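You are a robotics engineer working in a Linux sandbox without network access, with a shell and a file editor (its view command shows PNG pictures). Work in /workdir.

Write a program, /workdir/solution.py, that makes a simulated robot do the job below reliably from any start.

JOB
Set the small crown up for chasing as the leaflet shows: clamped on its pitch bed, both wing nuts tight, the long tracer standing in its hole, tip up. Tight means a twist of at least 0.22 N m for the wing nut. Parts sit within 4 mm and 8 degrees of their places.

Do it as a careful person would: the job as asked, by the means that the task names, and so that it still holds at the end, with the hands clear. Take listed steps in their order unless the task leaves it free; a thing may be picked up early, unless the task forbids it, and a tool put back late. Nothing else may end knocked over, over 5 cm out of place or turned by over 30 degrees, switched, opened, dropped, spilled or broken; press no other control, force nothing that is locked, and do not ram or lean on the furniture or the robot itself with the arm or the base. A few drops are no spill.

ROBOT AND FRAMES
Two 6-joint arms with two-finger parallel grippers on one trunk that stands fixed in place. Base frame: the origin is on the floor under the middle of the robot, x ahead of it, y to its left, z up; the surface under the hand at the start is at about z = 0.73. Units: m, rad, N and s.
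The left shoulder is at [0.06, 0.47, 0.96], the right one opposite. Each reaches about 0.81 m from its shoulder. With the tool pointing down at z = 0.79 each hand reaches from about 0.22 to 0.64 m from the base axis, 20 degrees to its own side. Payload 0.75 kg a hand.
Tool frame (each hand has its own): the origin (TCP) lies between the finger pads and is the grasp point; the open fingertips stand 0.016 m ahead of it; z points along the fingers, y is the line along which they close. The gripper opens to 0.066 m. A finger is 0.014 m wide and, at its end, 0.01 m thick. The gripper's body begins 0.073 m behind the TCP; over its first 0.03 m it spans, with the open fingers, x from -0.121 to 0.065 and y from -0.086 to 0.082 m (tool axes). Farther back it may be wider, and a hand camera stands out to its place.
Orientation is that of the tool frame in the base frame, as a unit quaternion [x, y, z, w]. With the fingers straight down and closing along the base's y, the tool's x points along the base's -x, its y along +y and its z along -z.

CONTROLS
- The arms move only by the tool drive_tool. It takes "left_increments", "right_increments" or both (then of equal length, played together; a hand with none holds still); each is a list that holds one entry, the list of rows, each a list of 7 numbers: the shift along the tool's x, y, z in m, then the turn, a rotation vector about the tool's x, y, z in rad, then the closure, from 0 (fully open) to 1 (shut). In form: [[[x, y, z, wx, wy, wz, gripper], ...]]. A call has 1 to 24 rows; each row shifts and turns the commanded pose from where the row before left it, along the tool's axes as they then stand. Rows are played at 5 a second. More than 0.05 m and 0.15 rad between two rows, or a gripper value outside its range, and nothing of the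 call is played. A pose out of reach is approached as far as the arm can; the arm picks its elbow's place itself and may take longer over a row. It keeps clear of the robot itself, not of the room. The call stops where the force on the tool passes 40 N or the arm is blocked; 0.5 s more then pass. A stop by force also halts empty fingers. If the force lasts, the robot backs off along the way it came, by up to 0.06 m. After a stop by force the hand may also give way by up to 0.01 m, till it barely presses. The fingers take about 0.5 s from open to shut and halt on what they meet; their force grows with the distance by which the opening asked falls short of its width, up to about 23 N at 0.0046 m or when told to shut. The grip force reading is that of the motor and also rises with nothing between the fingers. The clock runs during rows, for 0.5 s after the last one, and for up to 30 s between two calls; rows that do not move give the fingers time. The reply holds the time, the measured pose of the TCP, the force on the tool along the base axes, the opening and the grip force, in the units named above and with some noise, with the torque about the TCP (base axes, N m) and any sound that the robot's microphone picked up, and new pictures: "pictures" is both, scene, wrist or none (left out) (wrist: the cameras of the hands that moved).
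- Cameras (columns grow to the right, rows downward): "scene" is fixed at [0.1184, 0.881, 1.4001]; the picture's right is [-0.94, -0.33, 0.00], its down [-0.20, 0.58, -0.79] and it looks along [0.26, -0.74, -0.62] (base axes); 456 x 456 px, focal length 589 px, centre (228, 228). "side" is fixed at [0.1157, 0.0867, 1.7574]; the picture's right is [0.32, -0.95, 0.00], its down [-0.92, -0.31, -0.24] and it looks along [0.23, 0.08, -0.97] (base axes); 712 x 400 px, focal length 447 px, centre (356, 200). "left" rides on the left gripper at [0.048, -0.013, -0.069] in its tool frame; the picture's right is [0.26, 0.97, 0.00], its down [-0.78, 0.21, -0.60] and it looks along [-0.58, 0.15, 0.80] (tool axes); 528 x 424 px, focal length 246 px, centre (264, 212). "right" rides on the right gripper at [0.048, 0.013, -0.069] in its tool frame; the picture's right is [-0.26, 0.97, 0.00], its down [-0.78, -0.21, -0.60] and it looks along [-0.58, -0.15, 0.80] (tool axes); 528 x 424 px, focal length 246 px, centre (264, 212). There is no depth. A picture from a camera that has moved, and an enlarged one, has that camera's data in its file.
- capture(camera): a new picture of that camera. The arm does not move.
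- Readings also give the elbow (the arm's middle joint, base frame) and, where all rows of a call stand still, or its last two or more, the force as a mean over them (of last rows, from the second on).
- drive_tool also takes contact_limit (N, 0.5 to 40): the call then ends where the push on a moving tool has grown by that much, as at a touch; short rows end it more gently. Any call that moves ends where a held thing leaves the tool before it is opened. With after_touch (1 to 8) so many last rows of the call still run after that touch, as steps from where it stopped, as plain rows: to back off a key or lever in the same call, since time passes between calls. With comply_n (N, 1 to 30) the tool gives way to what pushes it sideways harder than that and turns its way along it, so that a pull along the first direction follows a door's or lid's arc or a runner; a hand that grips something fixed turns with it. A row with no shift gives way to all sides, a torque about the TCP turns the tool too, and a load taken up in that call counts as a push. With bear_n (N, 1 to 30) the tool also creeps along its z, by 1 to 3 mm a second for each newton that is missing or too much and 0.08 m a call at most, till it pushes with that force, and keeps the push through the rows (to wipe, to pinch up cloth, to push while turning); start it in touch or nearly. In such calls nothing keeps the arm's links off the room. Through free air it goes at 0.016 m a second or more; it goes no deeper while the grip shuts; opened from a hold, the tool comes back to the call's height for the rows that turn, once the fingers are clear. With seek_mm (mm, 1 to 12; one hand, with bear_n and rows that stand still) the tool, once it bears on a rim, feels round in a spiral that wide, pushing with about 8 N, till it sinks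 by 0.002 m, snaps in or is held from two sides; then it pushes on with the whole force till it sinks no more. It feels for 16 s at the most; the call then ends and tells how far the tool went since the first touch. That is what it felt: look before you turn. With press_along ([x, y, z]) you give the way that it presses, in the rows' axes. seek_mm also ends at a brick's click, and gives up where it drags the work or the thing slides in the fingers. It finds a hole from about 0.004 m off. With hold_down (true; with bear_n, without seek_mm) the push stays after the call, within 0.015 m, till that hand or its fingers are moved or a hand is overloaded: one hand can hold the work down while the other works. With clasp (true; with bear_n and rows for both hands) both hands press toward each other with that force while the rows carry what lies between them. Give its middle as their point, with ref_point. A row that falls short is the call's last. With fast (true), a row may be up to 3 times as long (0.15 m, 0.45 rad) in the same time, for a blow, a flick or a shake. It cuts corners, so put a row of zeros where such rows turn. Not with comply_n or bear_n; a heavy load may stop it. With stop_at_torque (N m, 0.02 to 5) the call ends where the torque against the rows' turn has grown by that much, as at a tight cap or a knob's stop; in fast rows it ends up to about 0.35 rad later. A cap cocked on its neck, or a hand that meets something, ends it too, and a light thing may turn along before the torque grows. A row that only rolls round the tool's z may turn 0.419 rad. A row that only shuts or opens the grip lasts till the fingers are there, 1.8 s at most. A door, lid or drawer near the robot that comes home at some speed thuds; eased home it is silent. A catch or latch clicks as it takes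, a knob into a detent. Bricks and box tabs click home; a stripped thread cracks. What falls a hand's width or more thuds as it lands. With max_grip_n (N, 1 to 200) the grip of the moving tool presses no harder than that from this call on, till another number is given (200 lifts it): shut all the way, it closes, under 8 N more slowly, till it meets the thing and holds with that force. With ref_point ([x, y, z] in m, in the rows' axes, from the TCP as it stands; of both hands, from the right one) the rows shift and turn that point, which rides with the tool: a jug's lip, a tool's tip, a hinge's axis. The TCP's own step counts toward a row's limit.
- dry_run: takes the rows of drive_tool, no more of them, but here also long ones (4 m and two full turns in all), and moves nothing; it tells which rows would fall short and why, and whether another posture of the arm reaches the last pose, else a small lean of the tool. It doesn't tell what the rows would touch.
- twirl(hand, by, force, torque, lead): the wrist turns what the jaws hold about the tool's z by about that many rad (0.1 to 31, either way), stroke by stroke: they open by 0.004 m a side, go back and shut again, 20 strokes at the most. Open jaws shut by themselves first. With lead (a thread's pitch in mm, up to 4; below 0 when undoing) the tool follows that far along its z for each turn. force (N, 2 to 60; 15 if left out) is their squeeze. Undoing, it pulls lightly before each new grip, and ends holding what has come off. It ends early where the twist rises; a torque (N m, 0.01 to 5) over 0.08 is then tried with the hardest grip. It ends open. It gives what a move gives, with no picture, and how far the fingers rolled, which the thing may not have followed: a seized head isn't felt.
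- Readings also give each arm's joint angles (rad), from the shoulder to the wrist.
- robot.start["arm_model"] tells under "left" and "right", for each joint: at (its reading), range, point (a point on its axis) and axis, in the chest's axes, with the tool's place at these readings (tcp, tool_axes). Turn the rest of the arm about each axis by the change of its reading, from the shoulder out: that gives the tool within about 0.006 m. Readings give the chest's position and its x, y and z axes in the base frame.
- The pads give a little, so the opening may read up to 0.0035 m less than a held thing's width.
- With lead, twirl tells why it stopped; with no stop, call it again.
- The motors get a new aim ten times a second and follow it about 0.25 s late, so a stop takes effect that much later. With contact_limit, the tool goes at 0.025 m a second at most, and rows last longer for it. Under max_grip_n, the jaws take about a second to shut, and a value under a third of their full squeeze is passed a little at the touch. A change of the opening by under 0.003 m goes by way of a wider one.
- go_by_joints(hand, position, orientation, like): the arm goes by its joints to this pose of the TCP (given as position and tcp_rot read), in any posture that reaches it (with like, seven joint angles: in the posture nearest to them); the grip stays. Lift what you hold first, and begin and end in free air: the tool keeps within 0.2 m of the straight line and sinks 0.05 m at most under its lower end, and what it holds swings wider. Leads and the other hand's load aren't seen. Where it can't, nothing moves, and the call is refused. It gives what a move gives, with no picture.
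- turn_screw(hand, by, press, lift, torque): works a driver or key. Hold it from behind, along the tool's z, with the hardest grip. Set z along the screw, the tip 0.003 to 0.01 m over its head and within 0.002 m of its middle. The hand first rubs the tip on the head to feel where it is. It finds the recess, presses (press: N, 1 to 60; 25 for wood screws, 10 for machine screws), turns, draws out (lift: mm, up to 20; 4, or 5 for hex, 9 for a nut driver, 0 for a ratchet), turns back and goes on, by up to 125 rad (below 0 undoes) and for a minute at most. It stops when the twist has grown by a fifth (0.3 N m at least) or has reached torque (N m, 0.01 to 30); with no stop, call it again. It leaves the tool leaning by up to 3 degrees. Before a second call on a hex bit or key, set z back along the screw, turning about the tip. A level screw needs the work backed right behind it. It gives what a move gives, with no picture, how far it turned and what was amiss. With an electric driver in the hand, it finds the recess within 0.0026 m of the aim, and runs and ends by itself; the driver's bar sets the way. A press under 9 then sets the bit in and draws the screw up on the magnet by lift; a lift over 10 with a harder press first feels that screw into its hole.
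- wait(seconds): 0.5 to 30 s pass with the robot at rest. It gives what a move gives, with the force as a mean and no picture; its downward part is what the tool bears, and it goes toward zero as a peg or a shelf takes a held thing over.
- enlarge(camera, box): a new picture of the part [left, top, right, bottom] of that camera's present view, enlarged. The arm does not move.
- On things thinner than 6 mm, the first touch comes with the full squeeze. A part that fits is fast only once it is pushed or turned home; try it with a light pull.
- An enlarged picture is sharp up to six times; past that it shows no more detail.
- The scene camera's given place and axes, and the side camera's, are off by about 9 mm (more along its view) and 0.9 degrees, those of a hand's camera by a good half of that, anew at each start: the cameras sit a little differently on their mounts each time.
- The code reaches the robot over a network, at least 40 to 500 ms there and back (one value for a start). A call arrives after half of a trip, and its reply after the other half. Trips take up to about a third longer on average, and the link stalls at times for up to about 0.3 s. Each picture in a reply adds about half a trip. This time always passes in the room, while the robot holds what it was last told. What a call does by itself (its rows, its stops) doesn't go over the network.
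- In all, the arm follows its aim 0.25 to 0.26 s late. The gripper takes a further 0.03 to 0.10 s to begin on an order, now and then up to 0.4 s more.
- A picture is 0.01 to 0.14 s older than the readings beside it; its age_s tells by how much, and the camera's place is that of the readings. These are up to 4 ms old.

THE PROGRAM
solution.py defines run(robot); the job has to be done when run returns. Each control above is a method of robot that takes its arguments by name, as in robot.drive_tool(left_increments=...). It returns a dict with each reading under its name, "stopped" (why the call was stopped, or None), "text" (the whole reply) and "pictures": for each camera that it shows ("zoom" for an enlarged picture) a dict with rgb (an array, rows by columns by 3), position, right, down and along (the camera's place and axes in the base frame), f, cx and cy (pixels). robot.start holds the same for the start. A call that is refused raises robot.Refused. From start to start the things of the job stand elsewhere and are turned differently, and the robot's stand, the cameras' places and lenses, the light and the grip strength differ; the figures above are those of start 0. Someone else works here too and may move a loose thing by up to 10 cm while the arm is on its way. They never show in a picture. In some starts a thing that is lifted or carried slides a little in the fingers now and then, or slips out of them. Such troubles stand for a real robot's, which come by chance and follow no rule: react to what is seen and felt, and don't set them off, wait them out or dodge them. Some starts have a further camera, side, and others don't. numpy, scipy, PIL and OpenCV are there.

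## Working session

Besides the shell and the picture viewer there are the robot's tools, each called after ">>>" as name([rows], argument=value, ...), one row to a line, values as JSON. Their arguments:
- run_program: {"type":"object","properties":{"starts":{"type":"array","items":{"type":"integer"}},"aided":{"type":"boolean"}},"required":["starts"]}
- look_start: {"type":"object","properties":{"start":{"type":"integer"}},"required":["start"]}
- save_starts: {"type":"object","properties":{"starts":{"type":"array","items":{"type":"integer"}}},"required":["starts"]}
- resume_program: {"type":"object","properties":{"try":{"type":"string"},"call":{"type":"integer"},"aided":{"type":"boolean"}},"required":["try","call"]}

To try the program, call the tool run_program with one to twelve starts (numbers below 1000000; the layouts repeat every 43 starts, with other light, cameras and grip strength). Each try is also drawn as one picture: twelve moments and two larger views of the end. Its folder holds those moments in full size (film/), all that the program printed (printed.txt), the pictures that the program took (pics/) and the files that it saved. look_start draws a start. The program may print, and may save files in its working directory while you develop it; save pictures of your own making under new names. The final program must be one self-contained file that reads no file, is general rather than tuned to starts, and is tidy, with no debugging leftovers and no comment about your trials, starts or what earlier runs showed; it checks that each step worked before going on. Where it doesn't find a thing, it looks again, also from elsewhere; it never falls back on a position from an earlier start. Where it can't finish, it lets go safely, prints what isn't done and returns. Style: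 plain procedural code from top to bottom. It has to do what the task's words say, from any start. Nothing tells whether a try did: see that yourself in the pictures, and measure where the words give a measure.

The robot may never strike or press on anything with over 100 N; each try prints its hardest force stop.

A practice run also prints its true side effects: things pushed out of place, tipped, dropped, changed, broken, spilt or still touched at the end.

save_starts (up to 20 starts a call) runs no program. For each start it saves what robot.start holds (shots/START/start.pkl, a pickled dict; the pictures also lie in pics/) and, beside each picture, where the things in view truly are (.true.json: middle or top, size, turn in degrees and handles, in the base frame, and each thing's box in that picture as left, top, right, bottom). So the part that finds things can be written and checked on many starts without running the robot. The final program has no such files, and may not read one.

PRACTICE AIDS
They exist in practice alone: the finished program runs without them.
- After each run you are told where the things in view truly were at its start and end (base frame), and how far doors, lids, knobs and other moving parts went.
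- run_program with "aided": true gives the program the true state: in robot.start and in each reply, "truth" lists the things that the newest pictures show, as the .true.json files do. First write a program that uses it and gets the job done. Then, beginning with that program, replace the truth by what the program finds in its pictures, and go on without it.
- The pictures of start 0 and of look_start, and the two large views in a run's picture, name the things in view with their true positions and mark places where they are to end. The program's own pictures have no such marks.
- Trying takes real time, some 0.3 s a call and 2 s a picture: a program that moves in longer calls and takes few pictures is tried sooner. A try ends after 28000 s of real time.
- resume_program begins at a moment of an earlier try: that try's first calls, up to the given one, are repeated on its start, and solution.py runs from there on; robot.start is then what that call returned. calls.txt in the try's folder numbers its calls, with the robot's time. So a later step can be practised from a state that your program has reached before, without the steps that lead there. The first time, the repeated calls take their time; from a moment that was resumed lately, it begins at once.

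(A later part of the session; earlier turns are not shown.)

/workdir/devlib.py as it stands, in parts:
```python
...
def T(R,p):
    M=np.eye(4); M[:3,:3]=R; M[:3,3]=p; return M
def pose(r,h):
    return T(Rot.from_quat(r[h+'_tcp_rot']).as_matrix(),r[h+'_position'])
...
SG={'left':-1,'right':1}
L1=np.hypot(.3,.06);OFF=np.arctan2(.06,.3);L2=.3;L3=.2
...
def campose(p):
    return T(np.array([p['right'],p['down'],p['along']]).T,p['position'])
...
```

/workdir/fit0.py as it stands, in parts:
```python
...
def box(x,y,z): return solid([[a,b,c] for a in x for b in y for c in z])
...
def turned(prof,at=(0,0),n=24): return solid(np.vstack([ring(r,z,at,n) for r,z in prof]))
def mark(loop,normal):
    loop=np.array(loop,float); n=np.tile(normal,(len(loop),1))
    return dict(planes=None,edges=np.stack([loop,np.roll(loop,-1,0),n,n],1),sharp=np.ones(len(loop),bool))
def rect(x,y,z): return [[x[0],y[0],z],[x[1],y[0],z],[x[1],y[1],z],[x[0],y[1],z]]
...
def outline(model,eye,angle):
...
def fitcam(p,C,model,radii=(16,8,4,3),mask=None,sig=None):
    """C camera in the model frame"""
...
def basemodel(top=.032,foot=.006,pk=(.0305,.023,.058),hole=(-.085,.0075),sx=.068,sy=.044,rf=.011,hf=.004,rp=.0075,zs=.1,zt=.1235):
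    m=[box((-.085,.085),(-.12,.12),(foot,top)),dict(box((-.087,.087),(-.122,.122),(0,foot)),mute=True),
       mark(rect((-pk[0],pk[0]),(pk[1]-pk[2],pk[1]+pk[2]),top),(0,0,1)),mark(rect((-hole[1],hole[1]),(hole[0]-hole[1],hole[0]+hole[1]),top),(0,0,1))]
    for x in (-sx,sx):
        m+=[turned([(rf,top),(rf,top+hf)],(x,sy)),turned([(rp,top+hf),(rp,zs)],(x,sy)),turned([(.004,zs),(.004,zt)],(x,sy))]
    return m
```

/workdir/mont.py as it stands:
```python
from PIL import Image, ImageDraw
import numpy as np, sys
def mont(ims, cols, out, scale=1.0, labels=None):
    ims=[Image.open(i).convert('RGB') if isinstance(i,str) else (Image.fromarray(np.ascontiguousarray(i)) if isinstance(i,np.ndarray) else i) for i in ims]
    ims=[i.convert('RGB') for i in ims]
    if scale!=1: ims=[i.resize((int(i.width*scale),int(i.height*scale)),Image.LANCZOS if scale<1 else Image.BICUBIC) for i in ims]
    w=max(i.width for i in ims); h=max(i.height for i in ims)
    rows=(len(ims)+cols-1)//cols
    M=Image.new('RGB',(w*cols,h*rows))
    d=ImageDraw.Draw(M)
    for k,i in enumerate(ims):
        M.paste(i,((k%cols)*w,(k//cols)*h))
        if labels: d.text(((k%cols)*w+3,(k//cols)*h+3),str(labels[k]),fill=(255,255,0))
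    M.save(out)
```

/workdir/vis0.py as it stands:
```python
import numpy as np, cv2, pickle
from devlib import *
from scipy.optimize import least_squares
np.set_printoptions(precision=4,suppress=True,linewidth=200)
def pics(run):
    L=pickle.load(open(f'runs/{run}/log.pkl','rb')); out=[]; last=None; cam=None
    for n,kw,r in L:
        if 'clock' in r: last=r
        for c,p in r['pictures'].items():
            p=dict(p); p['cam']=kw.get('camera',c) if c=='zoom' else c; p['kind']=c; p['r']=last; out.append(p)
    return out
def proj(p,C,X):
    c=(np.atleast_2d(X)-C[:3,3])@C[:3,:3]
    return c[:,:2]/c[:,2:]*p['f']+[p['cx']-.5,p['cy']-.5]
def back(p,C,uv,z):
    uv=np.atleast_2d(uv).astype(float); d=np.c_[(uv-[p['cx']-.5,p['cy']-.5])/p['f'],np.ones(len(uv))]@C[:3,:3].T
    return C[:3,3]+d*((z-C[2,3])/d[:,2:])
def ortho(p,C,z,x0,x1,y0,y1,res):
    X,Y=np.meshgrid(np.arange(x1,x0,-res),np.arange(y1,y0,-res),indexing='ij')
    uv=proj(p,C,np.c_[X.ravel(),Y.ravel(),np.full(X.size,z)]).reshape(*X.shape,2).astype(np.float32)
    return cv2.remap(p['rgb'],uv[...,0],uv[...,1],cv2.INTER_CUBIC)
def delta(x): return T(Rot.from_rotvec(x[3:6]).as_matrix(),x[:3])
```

View /workdir/pics/a.png

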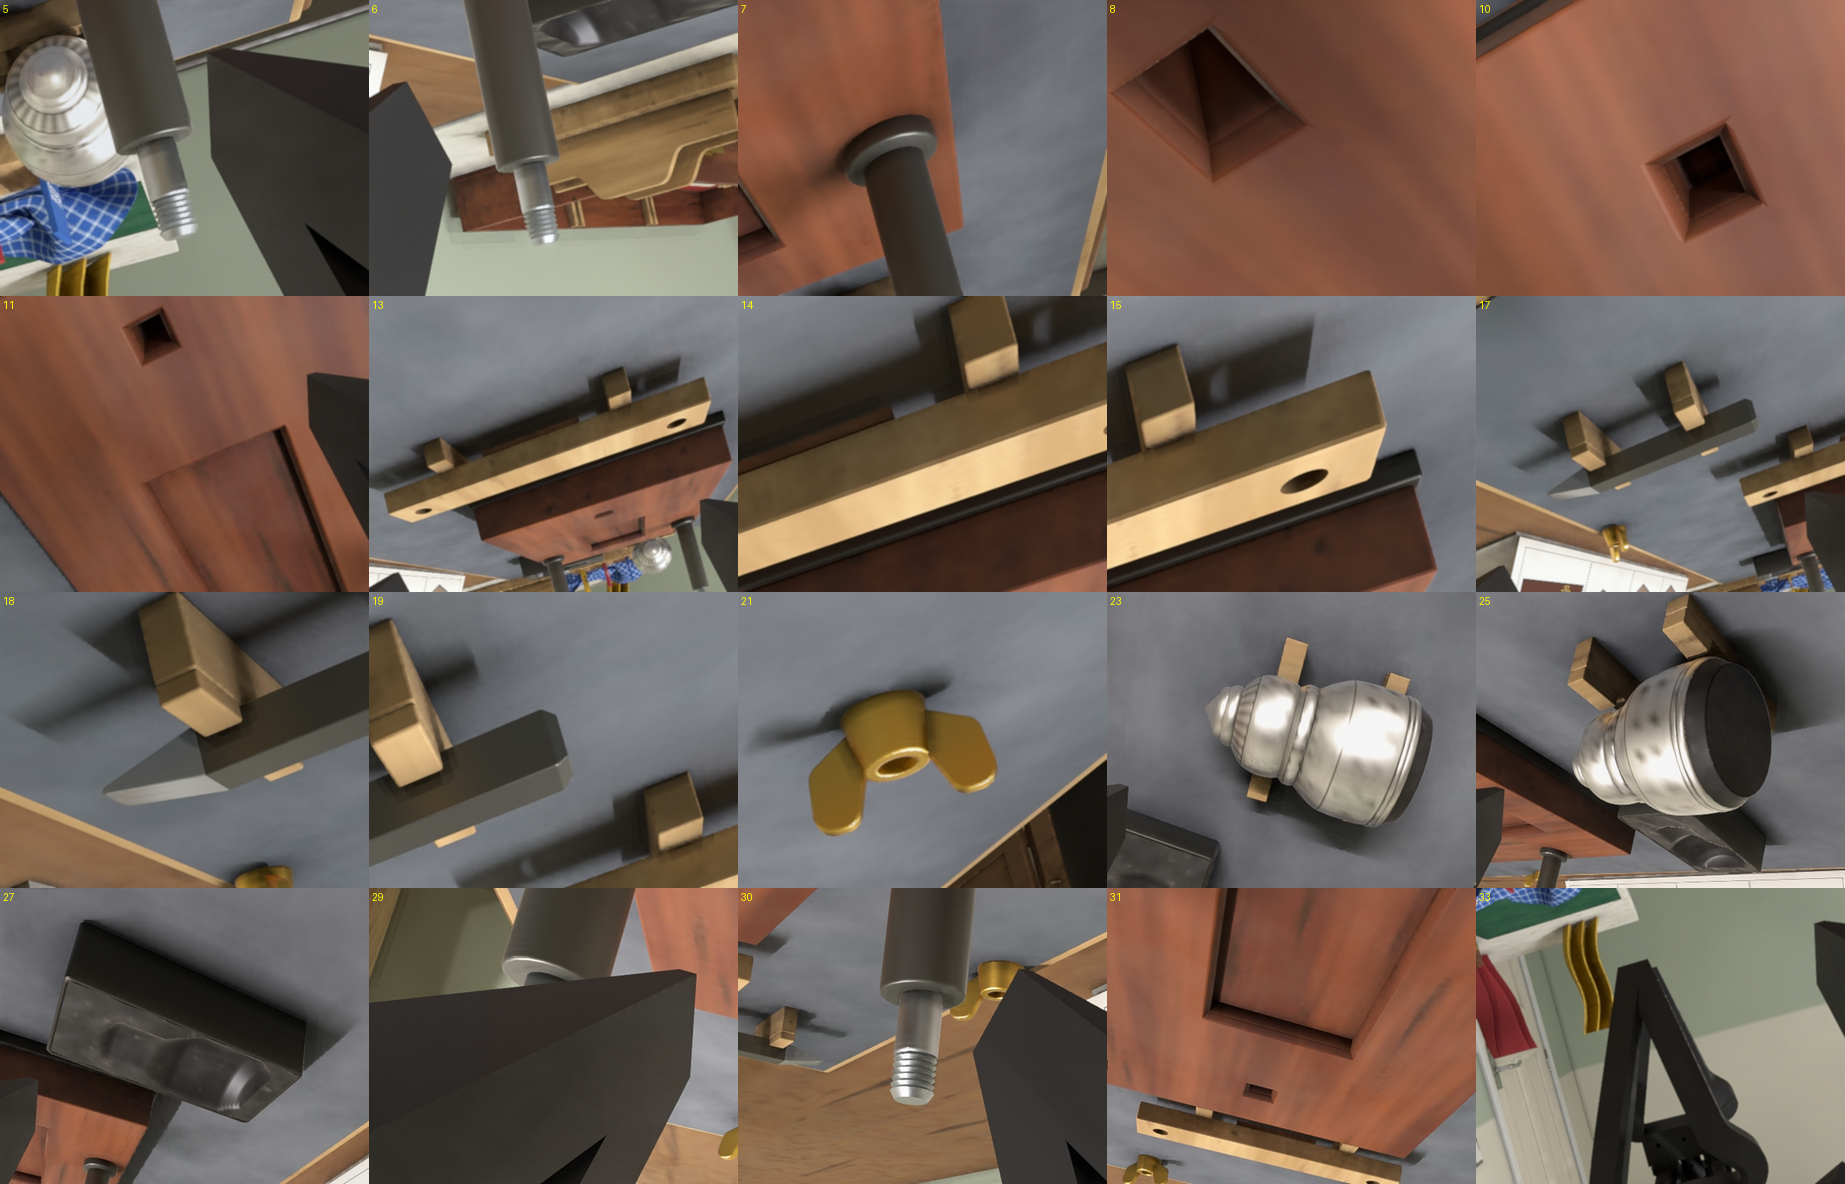

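View /workdir/pics/b.png

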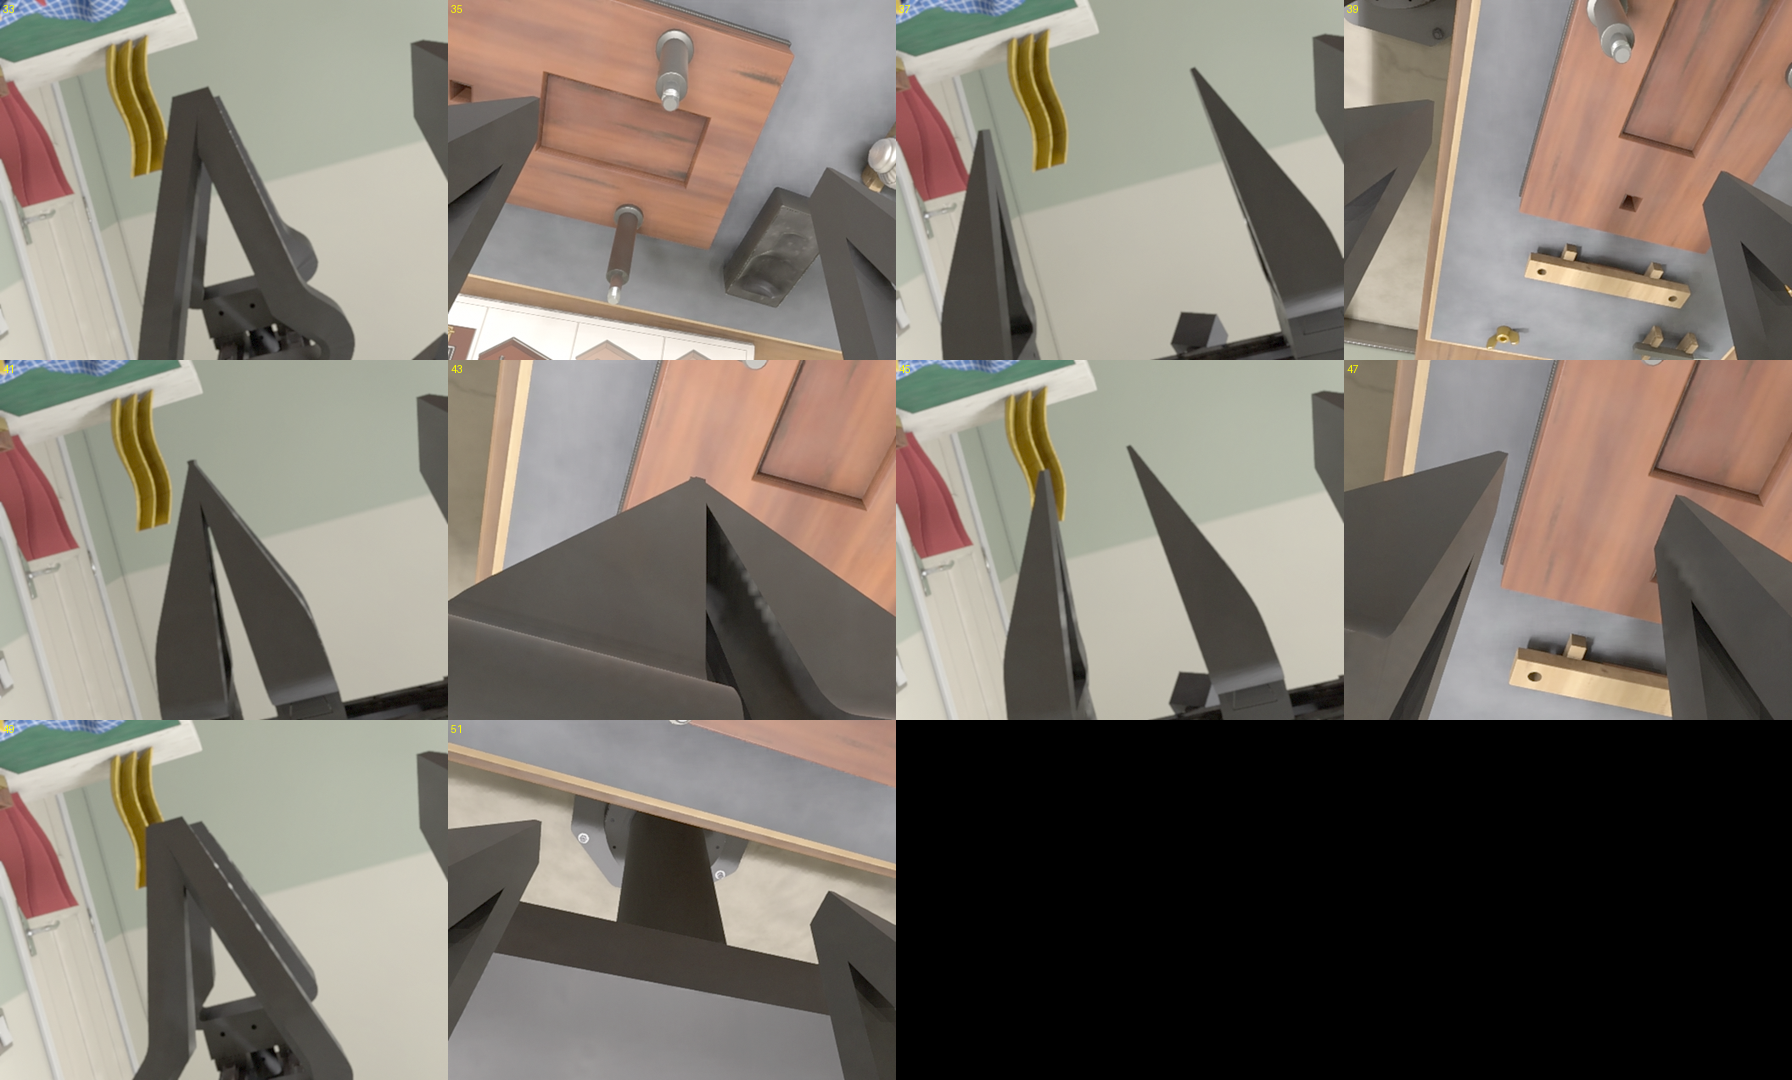

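```bash
cd /workdir; cat >> fit0.py <<'E'
def sheet(p,C,O,U,V,ur,vr,res=.0001,grid=.005,gam=.8):
    """plane through O, U to the right, V up"""
    u=np.arange(ur[0],ur[1],res); v=np.arange(vr[1],vr[0],-res)
    X=np.array(O)+u[None,:,None]*np.array(U)+v[:,None,None]*np.array(V)
    uv=proj(p,C,X.reshape(-1,3)).reshape(len(v),len(u),2).astype(np.float32)
    im=cv2.remap(p['rgb'],uv[...,0],uv[...,1],cv2.INTER_CUBIC); im=(255*(im/255.)**gam).astype(np.uint8); ov=im.copy()
    for a in np.arange(np.ceil(ur[0]/grid),ur[1]/grid)*grid:
        x=int(round((a-ur[0])/res)); cv2.line(ov,(x,0),(x,len(v)),(0,255,255),1); cv2.putText(im,'%d'%round(a*1e3),(x+2,10),0,.35,(255,255,0))
    for a in np.arange(np.ceil(vr[0]/grid),vr[1]/grid)*grid:
        y=int(round((vr[1]-a)/res)); cv2.line(ov,(0,y),(len(u),y),(0,255,255),1); cv2.putText(im,'%d'%round(a*1e3),(0,y-2),0,.35,(255,255,0))
    return np.maximum(im,cv2.addWeighted(im,.7,ov,.3,0))
def facing(C,O):
    d=np.array(O)-C[:3,3]; d[2]=0; d/=np.linalg.norm(d); return np.array([d[1],-d[0],0])
E
cat > an4.py <<'E'
from fit0 import *
from mont import mont
P=pics('008_start3'); B=T(np.eye(3),[.417,.052,.745]); M=basemodel()
Cs={}
for i in [4,9,12,28]:
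    p=P[i]; C0=np.linalg.inv(B)@campose(p); C,inf=fitcam(p,C0,M,(24,12,6,3,3)); Cs[i]=C
    print(i,round(inf['score'],2),round(inf['rms'],2),(C[:3,3]-C0[:3,3])*1000,np.degrees(Rot.from_matrix(C[:3,:3]@C0[:3,:3].T).as_rotvec()))
ims=[]
for i,w,O,vr in [(5,4,(-.068,.044,0),(.09,.13)),(6,4,(.068,.044,0),(.09,.13)),(30,28,(.068,.044,0),(.09,.13)),(7,4,(-.068,.044,0),(.02,.06))]:
    ims.append(sheet(P[i],Cs[w],O,facing(Cs[w],O),(0,0,1),(-.02,.02),vr))
ims.append(sheet(P[10],Cs[9],(0,0,.032),(1,0,0),(0,1,0),(-.02,.02),(-.105,-.065)))
ims.append(sheet(P[11],Cs[9],(0,0,.032),(1,0,0),(0,1,0),(-.04,.04),(-.06,.02),.0002))
ims.append(sheet(P[31],Cs[28],(0,-.033,0),(1,0,0),(0,0,1),(-.04,.0),(.0,.04)))
ims.append(sheet(P[15],Cs[12],(0,-.12,0),(1,0,0),(0,0,1),(-.1,-.06),(-.003,.037)))
mont(ims,4,'pics/a.png')
E
python3 an4.py
```

```text
4 0.64 0.5 [-5.4665  6.4915 -2.2308] [-0.5044  1.8535 -0.2652]
9 0.28 0.64 [-33.9983  -0.3553 -14.5695] [ -1.0637 -10.2004  -2.9545]
12 0.68 0.5 [-3.6307  7.6346  0.1387] [-0.3345  2.8312  0.2789]
28 0.65 0.43 [-4.032  -2.4039  1.8147] [ 0.1547 -0.3951  1.8212]
```

View /workdir/pics/a.png

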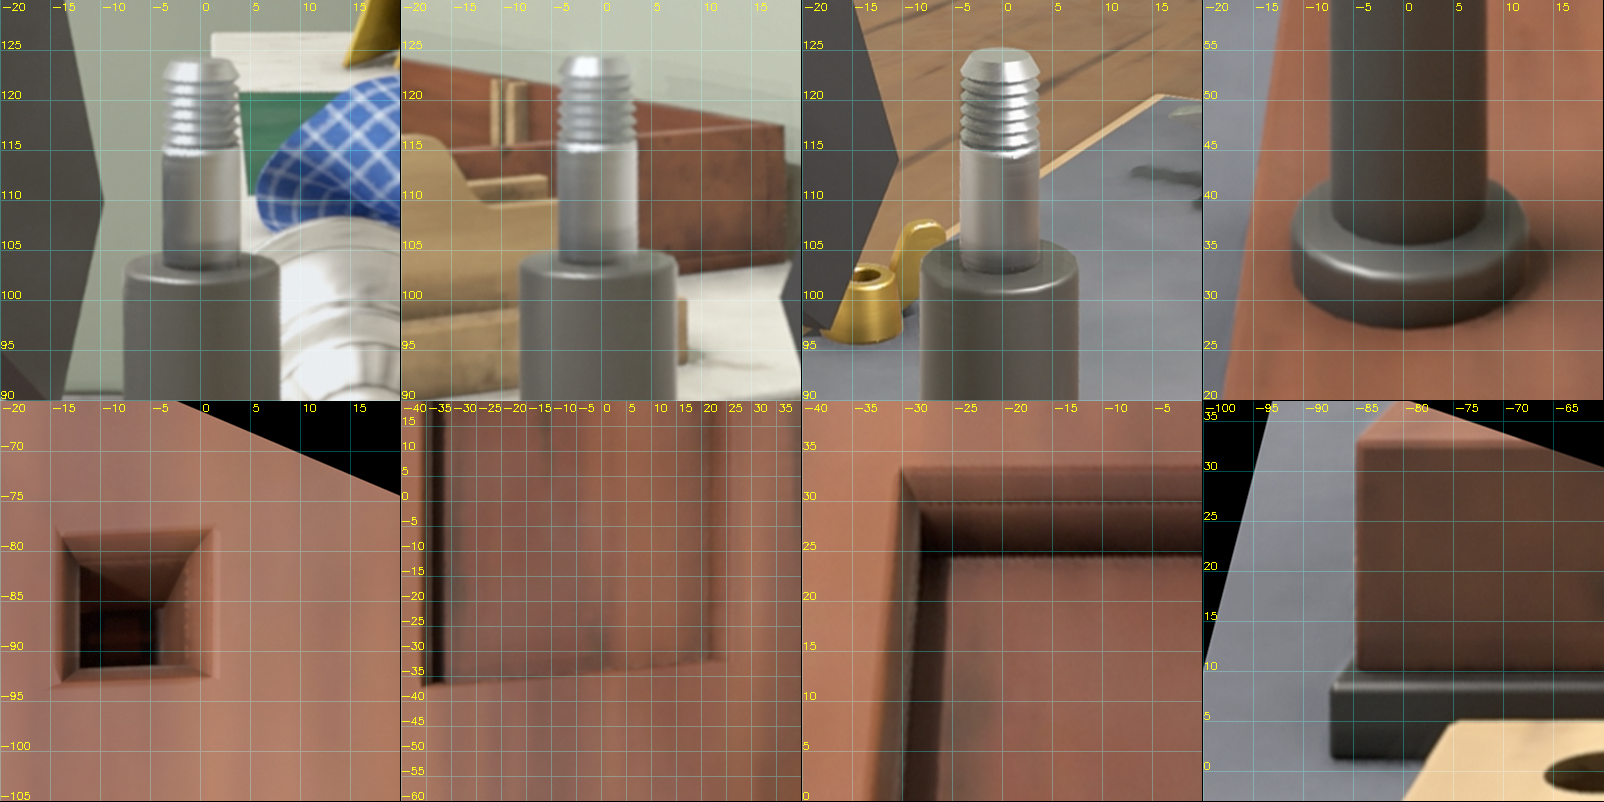

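```bash
cd /workdir; cat > ba.py <<'E'
from fit0 import *
from scipy.spatial import cKDTree
def matches(p,C,model,R,thr=6):
    im=cv2.GaussianBlur(p['rgb'].astype(np.float32),(0,0),.7)@np.array([[.33,.33,.33],[1.2,-1.2,0],[.6,.6,-1.2]],np.float32).T
    H,W=im.shape[:2]
    o=outline(model,C[:3,3],4/p['f']); X=o[:,:3]; N=o[:,3:6]
    uv=proj(p,C,X); n=(N@C[:3,:3])[:,:2]; n/=np.linalg.norm(n,axis=1)[:,None]
    ok=(uv>R+1).all(1)&(uv<[W-R-2,H-R-2]).all(1)&((X-C[:3,3])@C[:3,2]>.01)
    X,uv,n,o=X[ok],uv[ok],n[ok],o[ok]
    if not len(X): return np.zeros((0,2)),np.zeros(0)
    s=np.arange(-R-.5,R+.6,.5); g=(uv[:,None]+n[:,None]*s[:,None]).astype(np.float32)
    pr=cv2.remap(im,g[...,0],g[...,1],cv2.INTER_CUBIC); resp=np.linalg.norm(pr[:,2:]-pr[:,:-2],axis=2); s=s[1:-1]
    k=resp.argmax(1); ok=(k>0)&(k<len(s)-1)&(resp.max(1)>thr); k=np.clip(k,1,len(s)-2); i=np.arange(len(k))
    pos=s[k]+.25*(resp[i,k-1]-resp[i,k+1])/np.minimum(resp[i,k-1]-2*resp[i,k]+resp[i,k+1],-1e-6)
    return (uv+n*pos[:,None])[ok],o[ok,7]
def resid(p,C,model,uv,body):
    if not len(uv): return np.zeros(0)
    o=outline(model,C[:3,3],1/p['f']); u=proj(p,C,o[:,:3]); n=(o[:,3:6]@C[:3,:3])[:,:2]; n/=np.linalg.norm(n,axis=1)[:,None]
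    _,k=cKDTree(np.c_[u,o[:,7]*1e3]).query(np.c_[uv,body*1e3])
    return ((uv-u[k])*n[k]).sum(1)
def bundle(groups,Cs,make,par,free,radii=(3,2.5,2,2),prior=None):
    par=dict(par); nf=len(free)
    for R in radii:
        M=make(**par); Ms=[make(**{**par,k:par[k]+1e-4}) for k in free]
        n=nf+6*len(groups); A=np.zeros((n,n)); b=np.zeros(n); rs=[]
        for gi,g in enumerate(groups):
            C=Cs[gi]
            for p in g:
                uv,body=matches(p,C,M,R*(p['f']/246)**.5); r=resid(p,C,M,uv,body)
                if len(r)<5: continue
                Jm=np.zeros((len(r),n))
                for k,m in enumerate(Ms): Jm[:,k]=(resid(p,C,m,uv,body)-r)/1e-4
                for k in range(6): Jm[:,nf+6*gi+k]=(resid(p,np.linalg.inv(delta(np.eye(6)[k]*1e-4))@C,M,uv,body)-r)/1e-4
                sc=.4*(p['f']/246)**.5; w=1/(1+(r/sc)**2)/sc**2*(np.abs(Jm).max(1)<3*p['f']/.1)
                A+=(Jm.T*w)@Jm; b-=(Jm.T*w)@r; rs.append(np.abs(r))
        A+=np.diag([1/.002**2]*nf+([1/.01**2]*3+[1/.03**2]*3)*len(groups))
        x=np.linalg.solve(A,b)
        for k,f in enumerate(free): par[f]+=x[k]
        Cs=[np.linalg.inv(delta(x[nf+6*i:nf+6*i+6]))@C for i,C in enumerate(Cs)]
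        print(np.median(np.concatenate(rs)).round(3),{k:round(float(par[k])*1000,2) for k in free})
    return par,Cs
def grouped(P):
    G={}
    for i,p in enumerate(P):
        if p['kind'] in SG: G[i]=[p]; last={p['kind']:i}
        elif p['kind']=='zoom': G[last[p['cam']]].append(p)
    return G
E
cat > an5.py <<'E'
from ba import *
def make(top,foot,bot,pw,p0,p1,hy,hw,sx,sy,rf,hf,rp,zs,zt,rs,zc,rt):
    m=[box((-.085,.085),(-.12,.12),(foot,top)),box((-.087,.087),(-.122,.122),(bot,foot)),
       mark(rect((-pw,pw),(p0,p1),top),(0,0,1)),mark(rect((-hw,hw),(hy-hw,hy+hw),top),(0,0,1))]
    for x in (-sx,sx):
        m+=[turned([(rf,top),(rf,top+hf)],(x,sy)),turned([(rp,top+hf),(rp,zs)],(x,sy)),turned([(rs,zs),(rs,zc),(rt,zt)],(x,sy))]
    return m
par=dict(top=.031,foot=.009,bot=.001,pw=.0305,p0=-.035,p1=.081,hy=-.085,hw=.0075,sx=.068,sy=.044,rf=.012,hf=.004,rp=.008,zs=.1025,zt=.1235,rs=.004,zc=.1215,rt=.0028)
B=T(np.eye(3),[.417,.052,.745]); M=make(**par)
groups=[];Cs=[]
for run,idx in (('008_start3',[4,12,28]),('007_start3',[4,5,6,7,8,9,10,11,12,32,33,34,35])):
    G=grouped(pics(run))
    for i in idx:
        p=G[i][0]; C,inf=fitcam(p,np.linalg.inv(B)@campose(p),M); groups.append(G[i]); Cs.append(C)
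par,Cs=bundle(groups,Cs,make,par,[k for k in par if k!='top'])
pickle.dump(Cs,open('cs.pkl','wb'))
E
time python3 an5.py
```

```text
0.524 {'foot': 8.97, 'bot': 1.14, 'pw': 30.51, 'p0': -34.58, 'p1': 81.42, 'hy': -85.23, 'hw': 7.37, 'sx': 68.08, 'sy': 44.27, 'rf': 11.94, 'hf': 4.01, 'rp': 7.93, 'zs': 102.42, 'zt': 123.43, 'rs': 3.97, 'zc': 121.5, 'rt': 2.79}
0.42 {'foot': 8.84, 'bot': 1.14, 'pw': 30.53, 'p0': -34.13, 'p1': 81.75, 'hy': -85.34, 'hw': 7.31, 'sx': 68.14, 'sy': 44.54, 'rf': 11.86, 'hf': 3.95, 'rp': 7.89, 'zs': 102.4, 'zt': 123.4, 'rs': 3.95, 'zc': 121.52, 'rt': 2.83}
0.377 {'foot': 8.38, 'bot': 1.06, 'pw': 30.53, 'p0': -33.82, 'p1': 81.96, 'hy': -85.38, 'hw': 7.29, 'sx': 68.16, 'sy': 44.76, 'rf': 11.83, 'hf': 3.96, 'rp': 7.88, 'zs': 102.37, 'zt': 123.32, 'rs': 3.95, 'zc': 121.57, 'rt': 2.86}
0.34 {'foot': 8.31, 'bot': 1.18, 'pw': 30.54, 'p0': -33.55, 'p1': 82.17, 'hy': -85.37, 'hw': 7.3, 'sx': 68.17, 'sy': 44.99, 'rf': 11.82, 'hf': 3.98, 'rp': 7.87, 'zs': 102.33, 'zt': 123.27, 'rs': 3.95, 'zc': 121.58, 'rt': 2.91}
real	1m35.734s
user	2m30.682s
sys	0m19.249s
```

```bash
cd /workdir; export OMP_NUM_THREADS=1; sed -i 's/p0=-.035,p1=.081/p0=-.0328,p1=.0828/; s/sy=.044,/sy=.046,/; s/foot=.009/foot=.008/; s/hw=.0075/hw=.0073/' an5.py; sed -i "s/if k!='top'\])/if k!='top'],(3,2.5,2,2,2,2))/" an5.py; time python3 an5.py
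```

```text
0.4 {'foot': 7.66, 'bot': 0.74, 'pw': 30.55, 'p0': -32.84, 'p1': 82.81, 'hy': -85.03, 'hw': 7.26, 'sx': 68.09, 'sy': 46.02, 'rf': 11.92, 'hf': 4.06, 'rp': 7.92, 'zs': 102.43, 'zt': 123.4, 'rs': 3.98, 'zc': 121.55, 'rt': 2.88}
0.312 {'foot': 7.57, 'bot': 0.62, 'pw': 30.58, 'p0': -32.86, 'p1': 82.82, 'hy': -85.06, 'hw': 7.22, 'sx': 68.16, 'sy': 46.03, 'rf': 11.85, 'hf': 4.13, 'rp': 7.88, 'zs': 102.43, 'zt': 123.38, 'rs': 3.97, 'zc': 121.55, 'rt': 2.94}
0.289 {'foot': 7.48, 'bot': 0.51, 'pw': 30.59, 'p0': -32.83, 'p1': 82.86, 'hy': -85.05, 'hw': 7.21, 'sx': 68.18, 'sy': 46.07, 'rf': 11.82, 'hf': 4.21, 'rp': 7.87, 'zs': 102.42, 'zt': 123.36, 'rs': 3.97, 'zc': 121.6, 'rt': 2.99}
0.28 {'foot': 7.45, 'bot': 0.44, 'pw': 30.59, 'p0': -32.83, 'p1': 82.88, 'hy': -85.04, 'hw': 7.21, 'sx': 68.19, 'sy': 46.1, 'rf': 11.79, 'hf': 4.33, 'rp': 7.87, 'zs': 102.39, 'zt': 123.33, 'rs': 3.97, 'zc': 121.64, 'rt': 3.02}
0.277 {'foot': 7.45, 'bot': 0.43, 'pw': 30.6, 'p0': -32.83, 'p1': 82.89, 'hy': -85.04, 'hw': 7.21, 'sx': 68.2, 'sy': 46.12, 'rf': 11.76, 'hf': 4.45, 'rp': 7.87, 'zs': 102.38, 'zt': 123.3, 'rs': 3.97, 'zc': 121.66, 'rt': 3.05}
0.276 {'foot': 7.44, 'bot': 0.4, 'pw': 30.59, 'p0': -32.84, 'p1': 82.9, 'hy': -85.04, 'hw': 7.22, 'sx': 68.2, 'sy': 46.14, 'rf': 11.75, 'hf': 4.55, 'rp': 7.86, 'zs': 102.37, 'zt': 123.29, 'rs': 3.97, 'zc': 121.7, 'rt': 3.05}
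real	2m52.474s
user	2m18.080s
sys	0m33.767s
```

```bash
cd /workdir
cat > an6.py <<'E'
from fit0 import *
from mont import mont
P8=pics('008_start3'); P7=pics('007_start3')
def aim(p,X,uv):
    """camera pose turned so that X shows at uv"""
    C=campose(p); a=np.array(X)-C[:3,3]; b=C[:3,:3]@np.r_[(np.array(uv)-[p['cx'],p['cy']])/p['f'],1]
    R,_=Rot.align_vectors([a],[b]); C[:3,:3]=R.as_matrix()@C[:3,:3]; return C
ims=[]
O=np.array([.356,-.27,.745]); U=np.array([np.cos(np.radians(34)),np.sin(np.radians(34)),0]); V=np.array([-U[1],U[0],0])
ims.append(sheet(P8[21],aim(P8[21],O+[0,0,.013],(227,246)),O,U,(0,0,1),(-.025,.025),(-.01,.03)))
ims.append(sheet(P7[49],aim(P7[49],O+[0,0,.013],(313,222)),O+[0,0,.013],U,V,(-.025,.025),(-.02,.02)))
O=np.array([.377,.297,.78])
ims.append(sheet(P8[23],aim(P8[23],O,(315,220)),O,(0,1,0),(-1,0,0),(-.055,.055),(-.044,.044),.00022))
O=np.array([.55,-.233,.764])
ims.append(sheet(P7[45],aim(P7[45],O+[0,0,.005],(285,226)),O+[0,0,.005],(1,0,0),(0,1,0),(-.055,.055),(-.044,.044),.00022))
ims.append(sheet(P8[17],aim(P8[17],O+[0,-.005,0],(255,215)),O+[0,-.005,0],(1,0,0),(0,0,1),(-.055,.055),(-.044,.044),.00022))
O=np.array([.498,.236,.775]); U=np.array([np.cos(np.radians(175)),np.sin(np.radians(175)),0]); V=np.array([-U[1],U[0],0])
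ims.append(sheet(P7[17],aim(P7[17],O,(258,183)),O,U,V,(-.0625,.0625),(-.05,.05),.00025))
C=pickle.load(open('cs.pkl','rb'))[1]
ims.append(sheet(P8[13],C,(0.02,-.202,0),(1,0,0),(0,0,1),(-.1,.0),(-.02,.06),.0002))
C=pickle.load(open('cs.pkl','rb'))[1]
ims.append(sheet(P8[15],C,(0.02,-.19,0.024),(1,0,0),(0,1,0),(-.09,-.04),(-.02,.02),.0001))
ims.append(sheet(P8[25],aim(P8[25],[.377,.344,.78],(368,190)),[.377,.344,.78],(1,0,0),(0,0,1),(-.055,.055),(-.044,.044),.00022))
mont(ims,3,'pics/a.png')
E
python3 an6.py
```

```text
(no output)
```

View /workdir/pics/a.png

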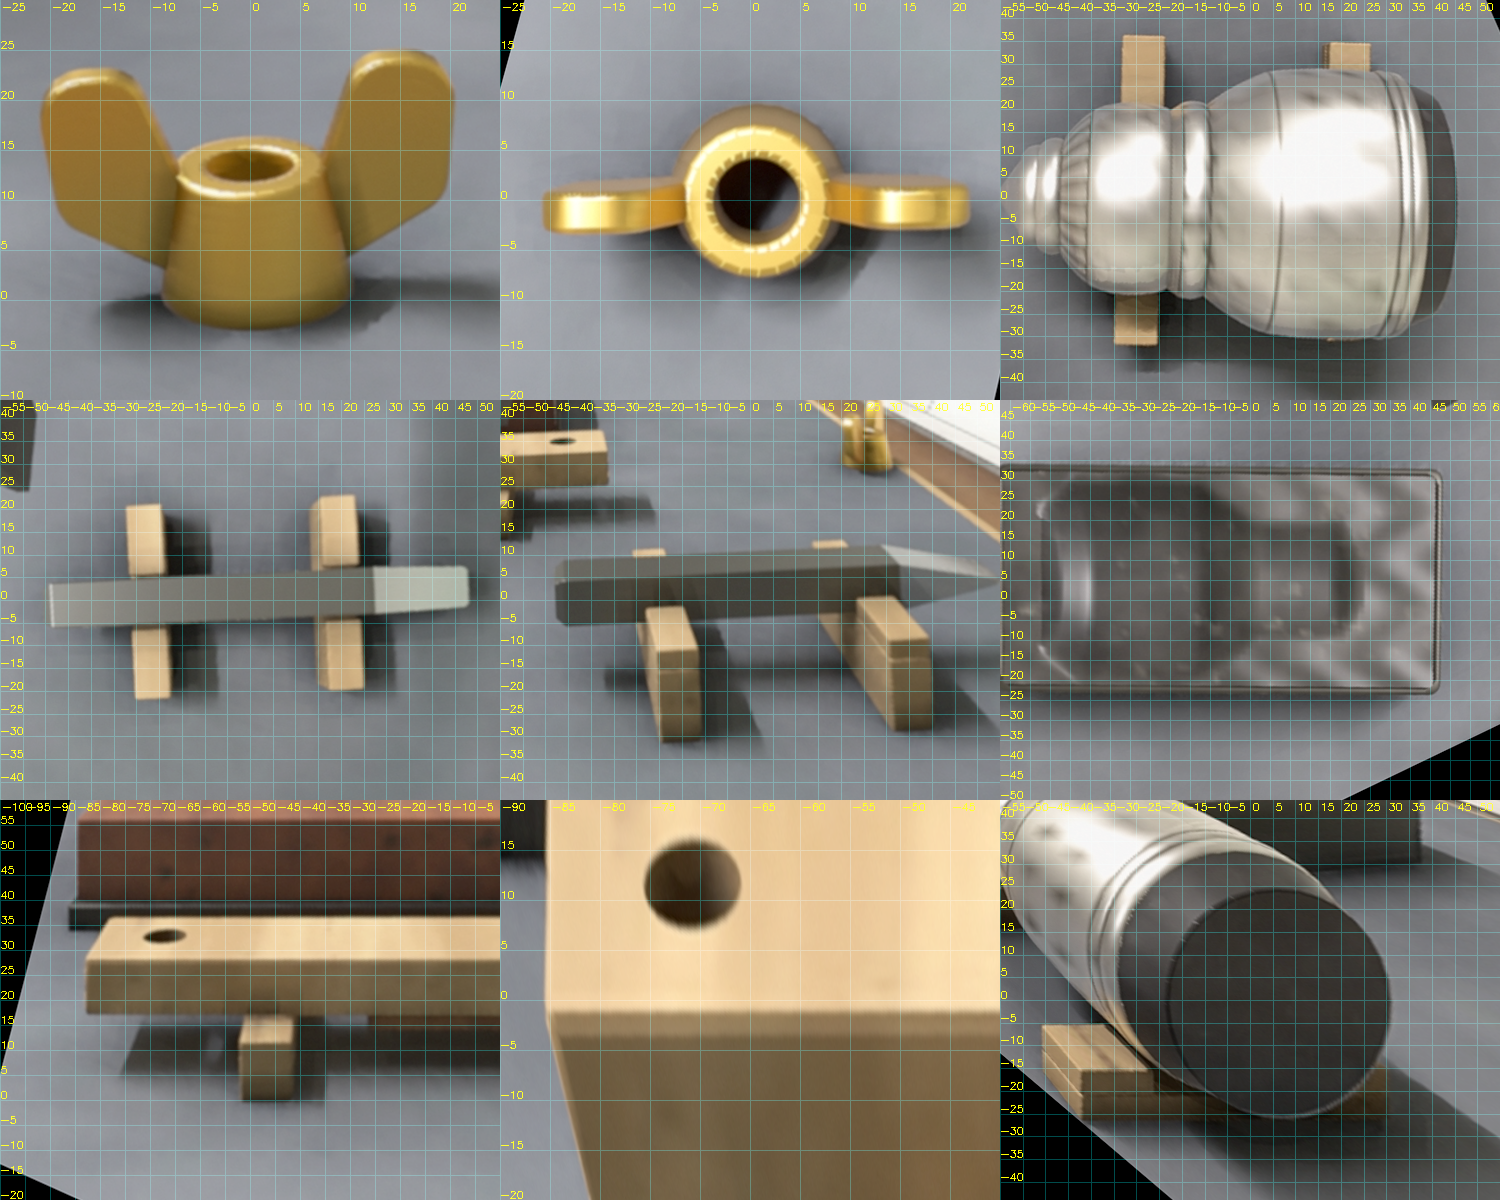

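```bash
cd /workdir
cat > an7.py <<'E'
from fit0 import *
from mont import mont
P=pics('008_start3')
ims=[]
for i in (34,46,35,47):
    im=cv2.resize((255*(P[i]['rgb']/255.)**.5).astype(np.uint8),None,fx=1.7,fy=1.7,interpolation=cv2.INTER_CUBIC)
    for a in range(0,528,50): cv2.putText(im,str(a),(int(a*1.7),12),0,.4,(255,255,0)); cv2.line(im,(int(a*1.7),0),(int(a*1.7),6),(255,255,0))
    ims.append(im); print(i,P[i]['f'],P[i]['cx'],P[i]['cy'],P[i]['r']['left_finger_gap'])
mont(ims,2,'pics/a.png')
E
python3 an7.py
```

```text
34 245.8 264.0 212.0 0.0661
46 245.8 264.0 212.0 0.026
35 491.6 264.0 250.0 0.0661
47 733.9 261.0 271.7 0.026
```

View /workdir/pics/a.png

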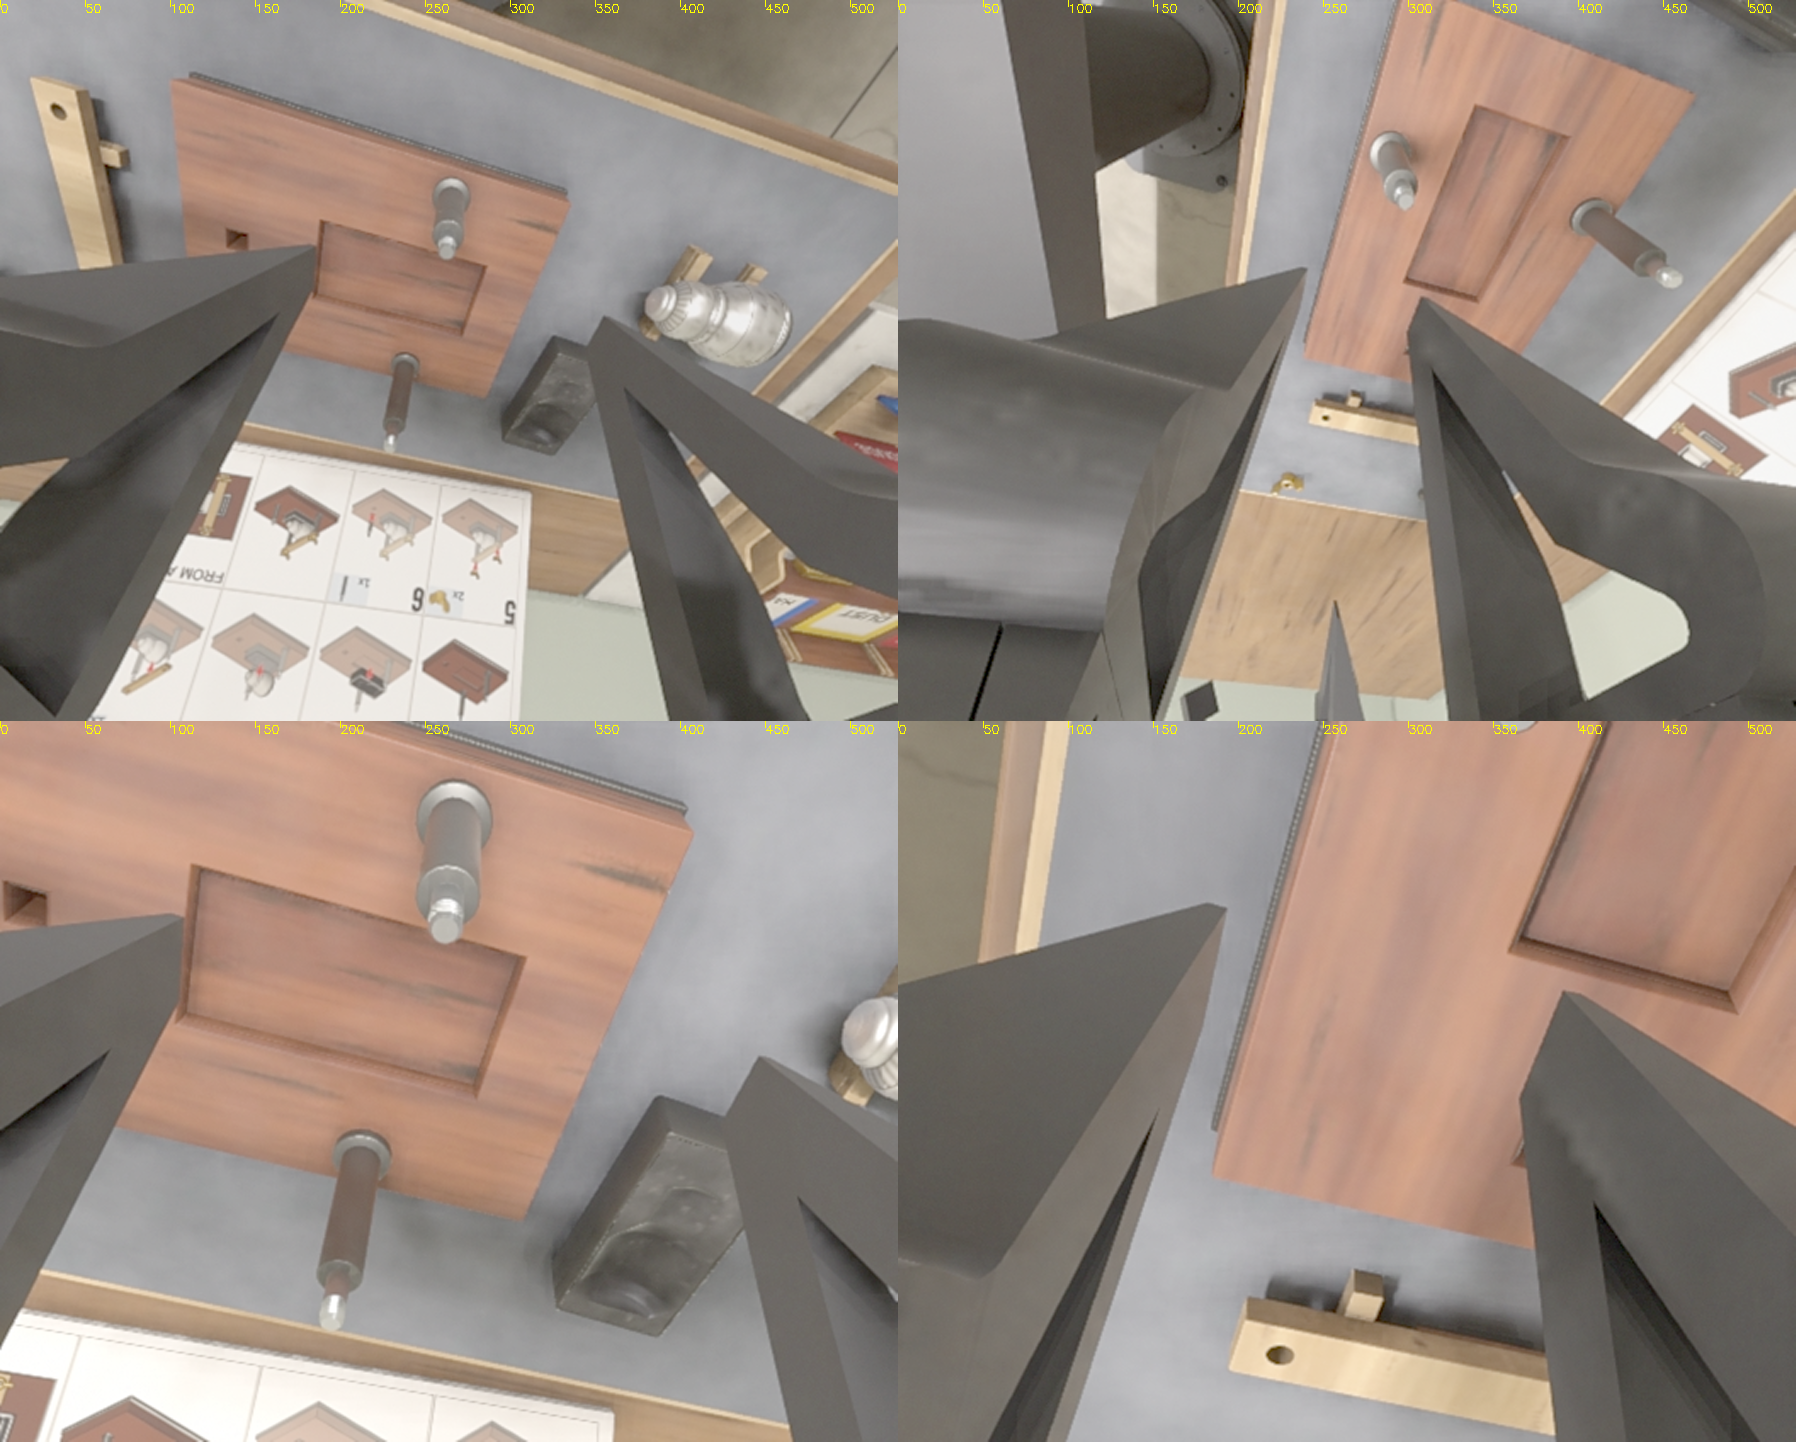

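```bash
cd /workdir; cat > an8.py <<'E'
from fit0 import *
P=pics('008_start3')
Hs=[np.linalg.inv(pose(p['r'],'left'))@campose(p) for p in P if p['kind']=='left']
H=T(Rot.from_matrix([h[:3,:3] for h in Hs]).mean().as_matrix(),np.mean([h[:3,3] for h in Hs],0)); print(H)
Hs=[np.linalg.inv(pose(p['r'],'right'))@campose(p) for p in P[:22] if p['kind']=='right']
print(T(Rot.from_matrix([h[:3,:3] for h in Hs]).mean().as_matrix(),np.mean([h[:3,3] for h in Hs],0)))
def tri(obs):
    A=[];b=[]
    for i,uv,dy in obs:
        p=P[i]; d=H[:3,:3]@np.r_[(np.array(uv)-[p['cx'],p['cy']])/p['f'],1]; d/=np.linalg.norm(d)
        Q=np.eye(3)-np.outer(d,d); A.append(Q); b.append(Q@(H[:3,3]-[0,dy,0]))
    x,res,*_=np.linalg.lstsq(np.vstack(A),np.concatenate(b)); return x*1000,np.sqrt(res)*1000
a,b=.03305,.013
print('near in L',tri([(35,(107.6,115.3),-a),(47,(192.9,110),-b)]))
print('near in R',tri([(35,(446.5,197.1),a),(47,(391.2,158.8),b)]))
print('near out L',tri([(35,(101.2,113.5),-a),(47,(182.9,107.1),-b)]))
print('far in L',tri([(35,(105.3,168.8),-a),(47,(180,177.6),-b)]))
print('far in R',tri([(35,(425.3,237.1),a),(47,(365.3,221.8),b)]))
print('apex L',tri([(35,(64.1,192.9),-a),(47,(154.1,226.5),-b)]))
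print('apex R',tri([(35,(469.4,279.4),a),(47,(410,283.5),b)]))
print('knee in L',tri([(34,(105/1.7,347/1.7),-a),(46,(330/1.7,388/1.7),-b)]))
print('knee in R',tri([(34,(835/1.7,487/1.7),a),(46,(700/1.7,462/1.7),b)]))
E
python3 an8.py
```

```text
[[ 0.2568 -0.776  -0.576   0.0479]
 [ 0.9665  0.2064  0.1528 -0.013 ]
 [ 0.0003 -0.596   0.803  -0.0692]
 [ 0.      0.      0.      1.    ]]
[[-0.2557 -0.7758 -0.5768  0.0478]
 [ 0.9668 -0.2057 -0.1519  0.0126]
 [-0.0008 -0.5965  0.8026 -0.0694]
 [ 0.      0.      0.      1.    ]]
near in L (array([ 9.0375,  1.6228, 15.2346]), array([0.0876]))
near in R (array([ 9.16  ,  1.6039, 15.1734]), array([0.0791]))
near out L (array([ 8.8073,  0.3602, 15.8472]), array([0.0977]))
far in L (array([-1.3476,  1.955 , 15.4358]), array([0.7626]))
far in R (array([-0.2374,  1.3354, 14.2499]), array([0.0644]))
apex L (array([ 3.0184, -0.0268, -2.7884]), array([0.1257]))
apex R (array([ 2.6438,  3.8025, -2.0683]), array([0.1872]))
knee in L (array([ 19.2127,  -4.3909, -38.1398]), array([0.1697]))
knee in R (array([ 16.6419,  14.1992, -35.424 ]), array([0.1003]))
```

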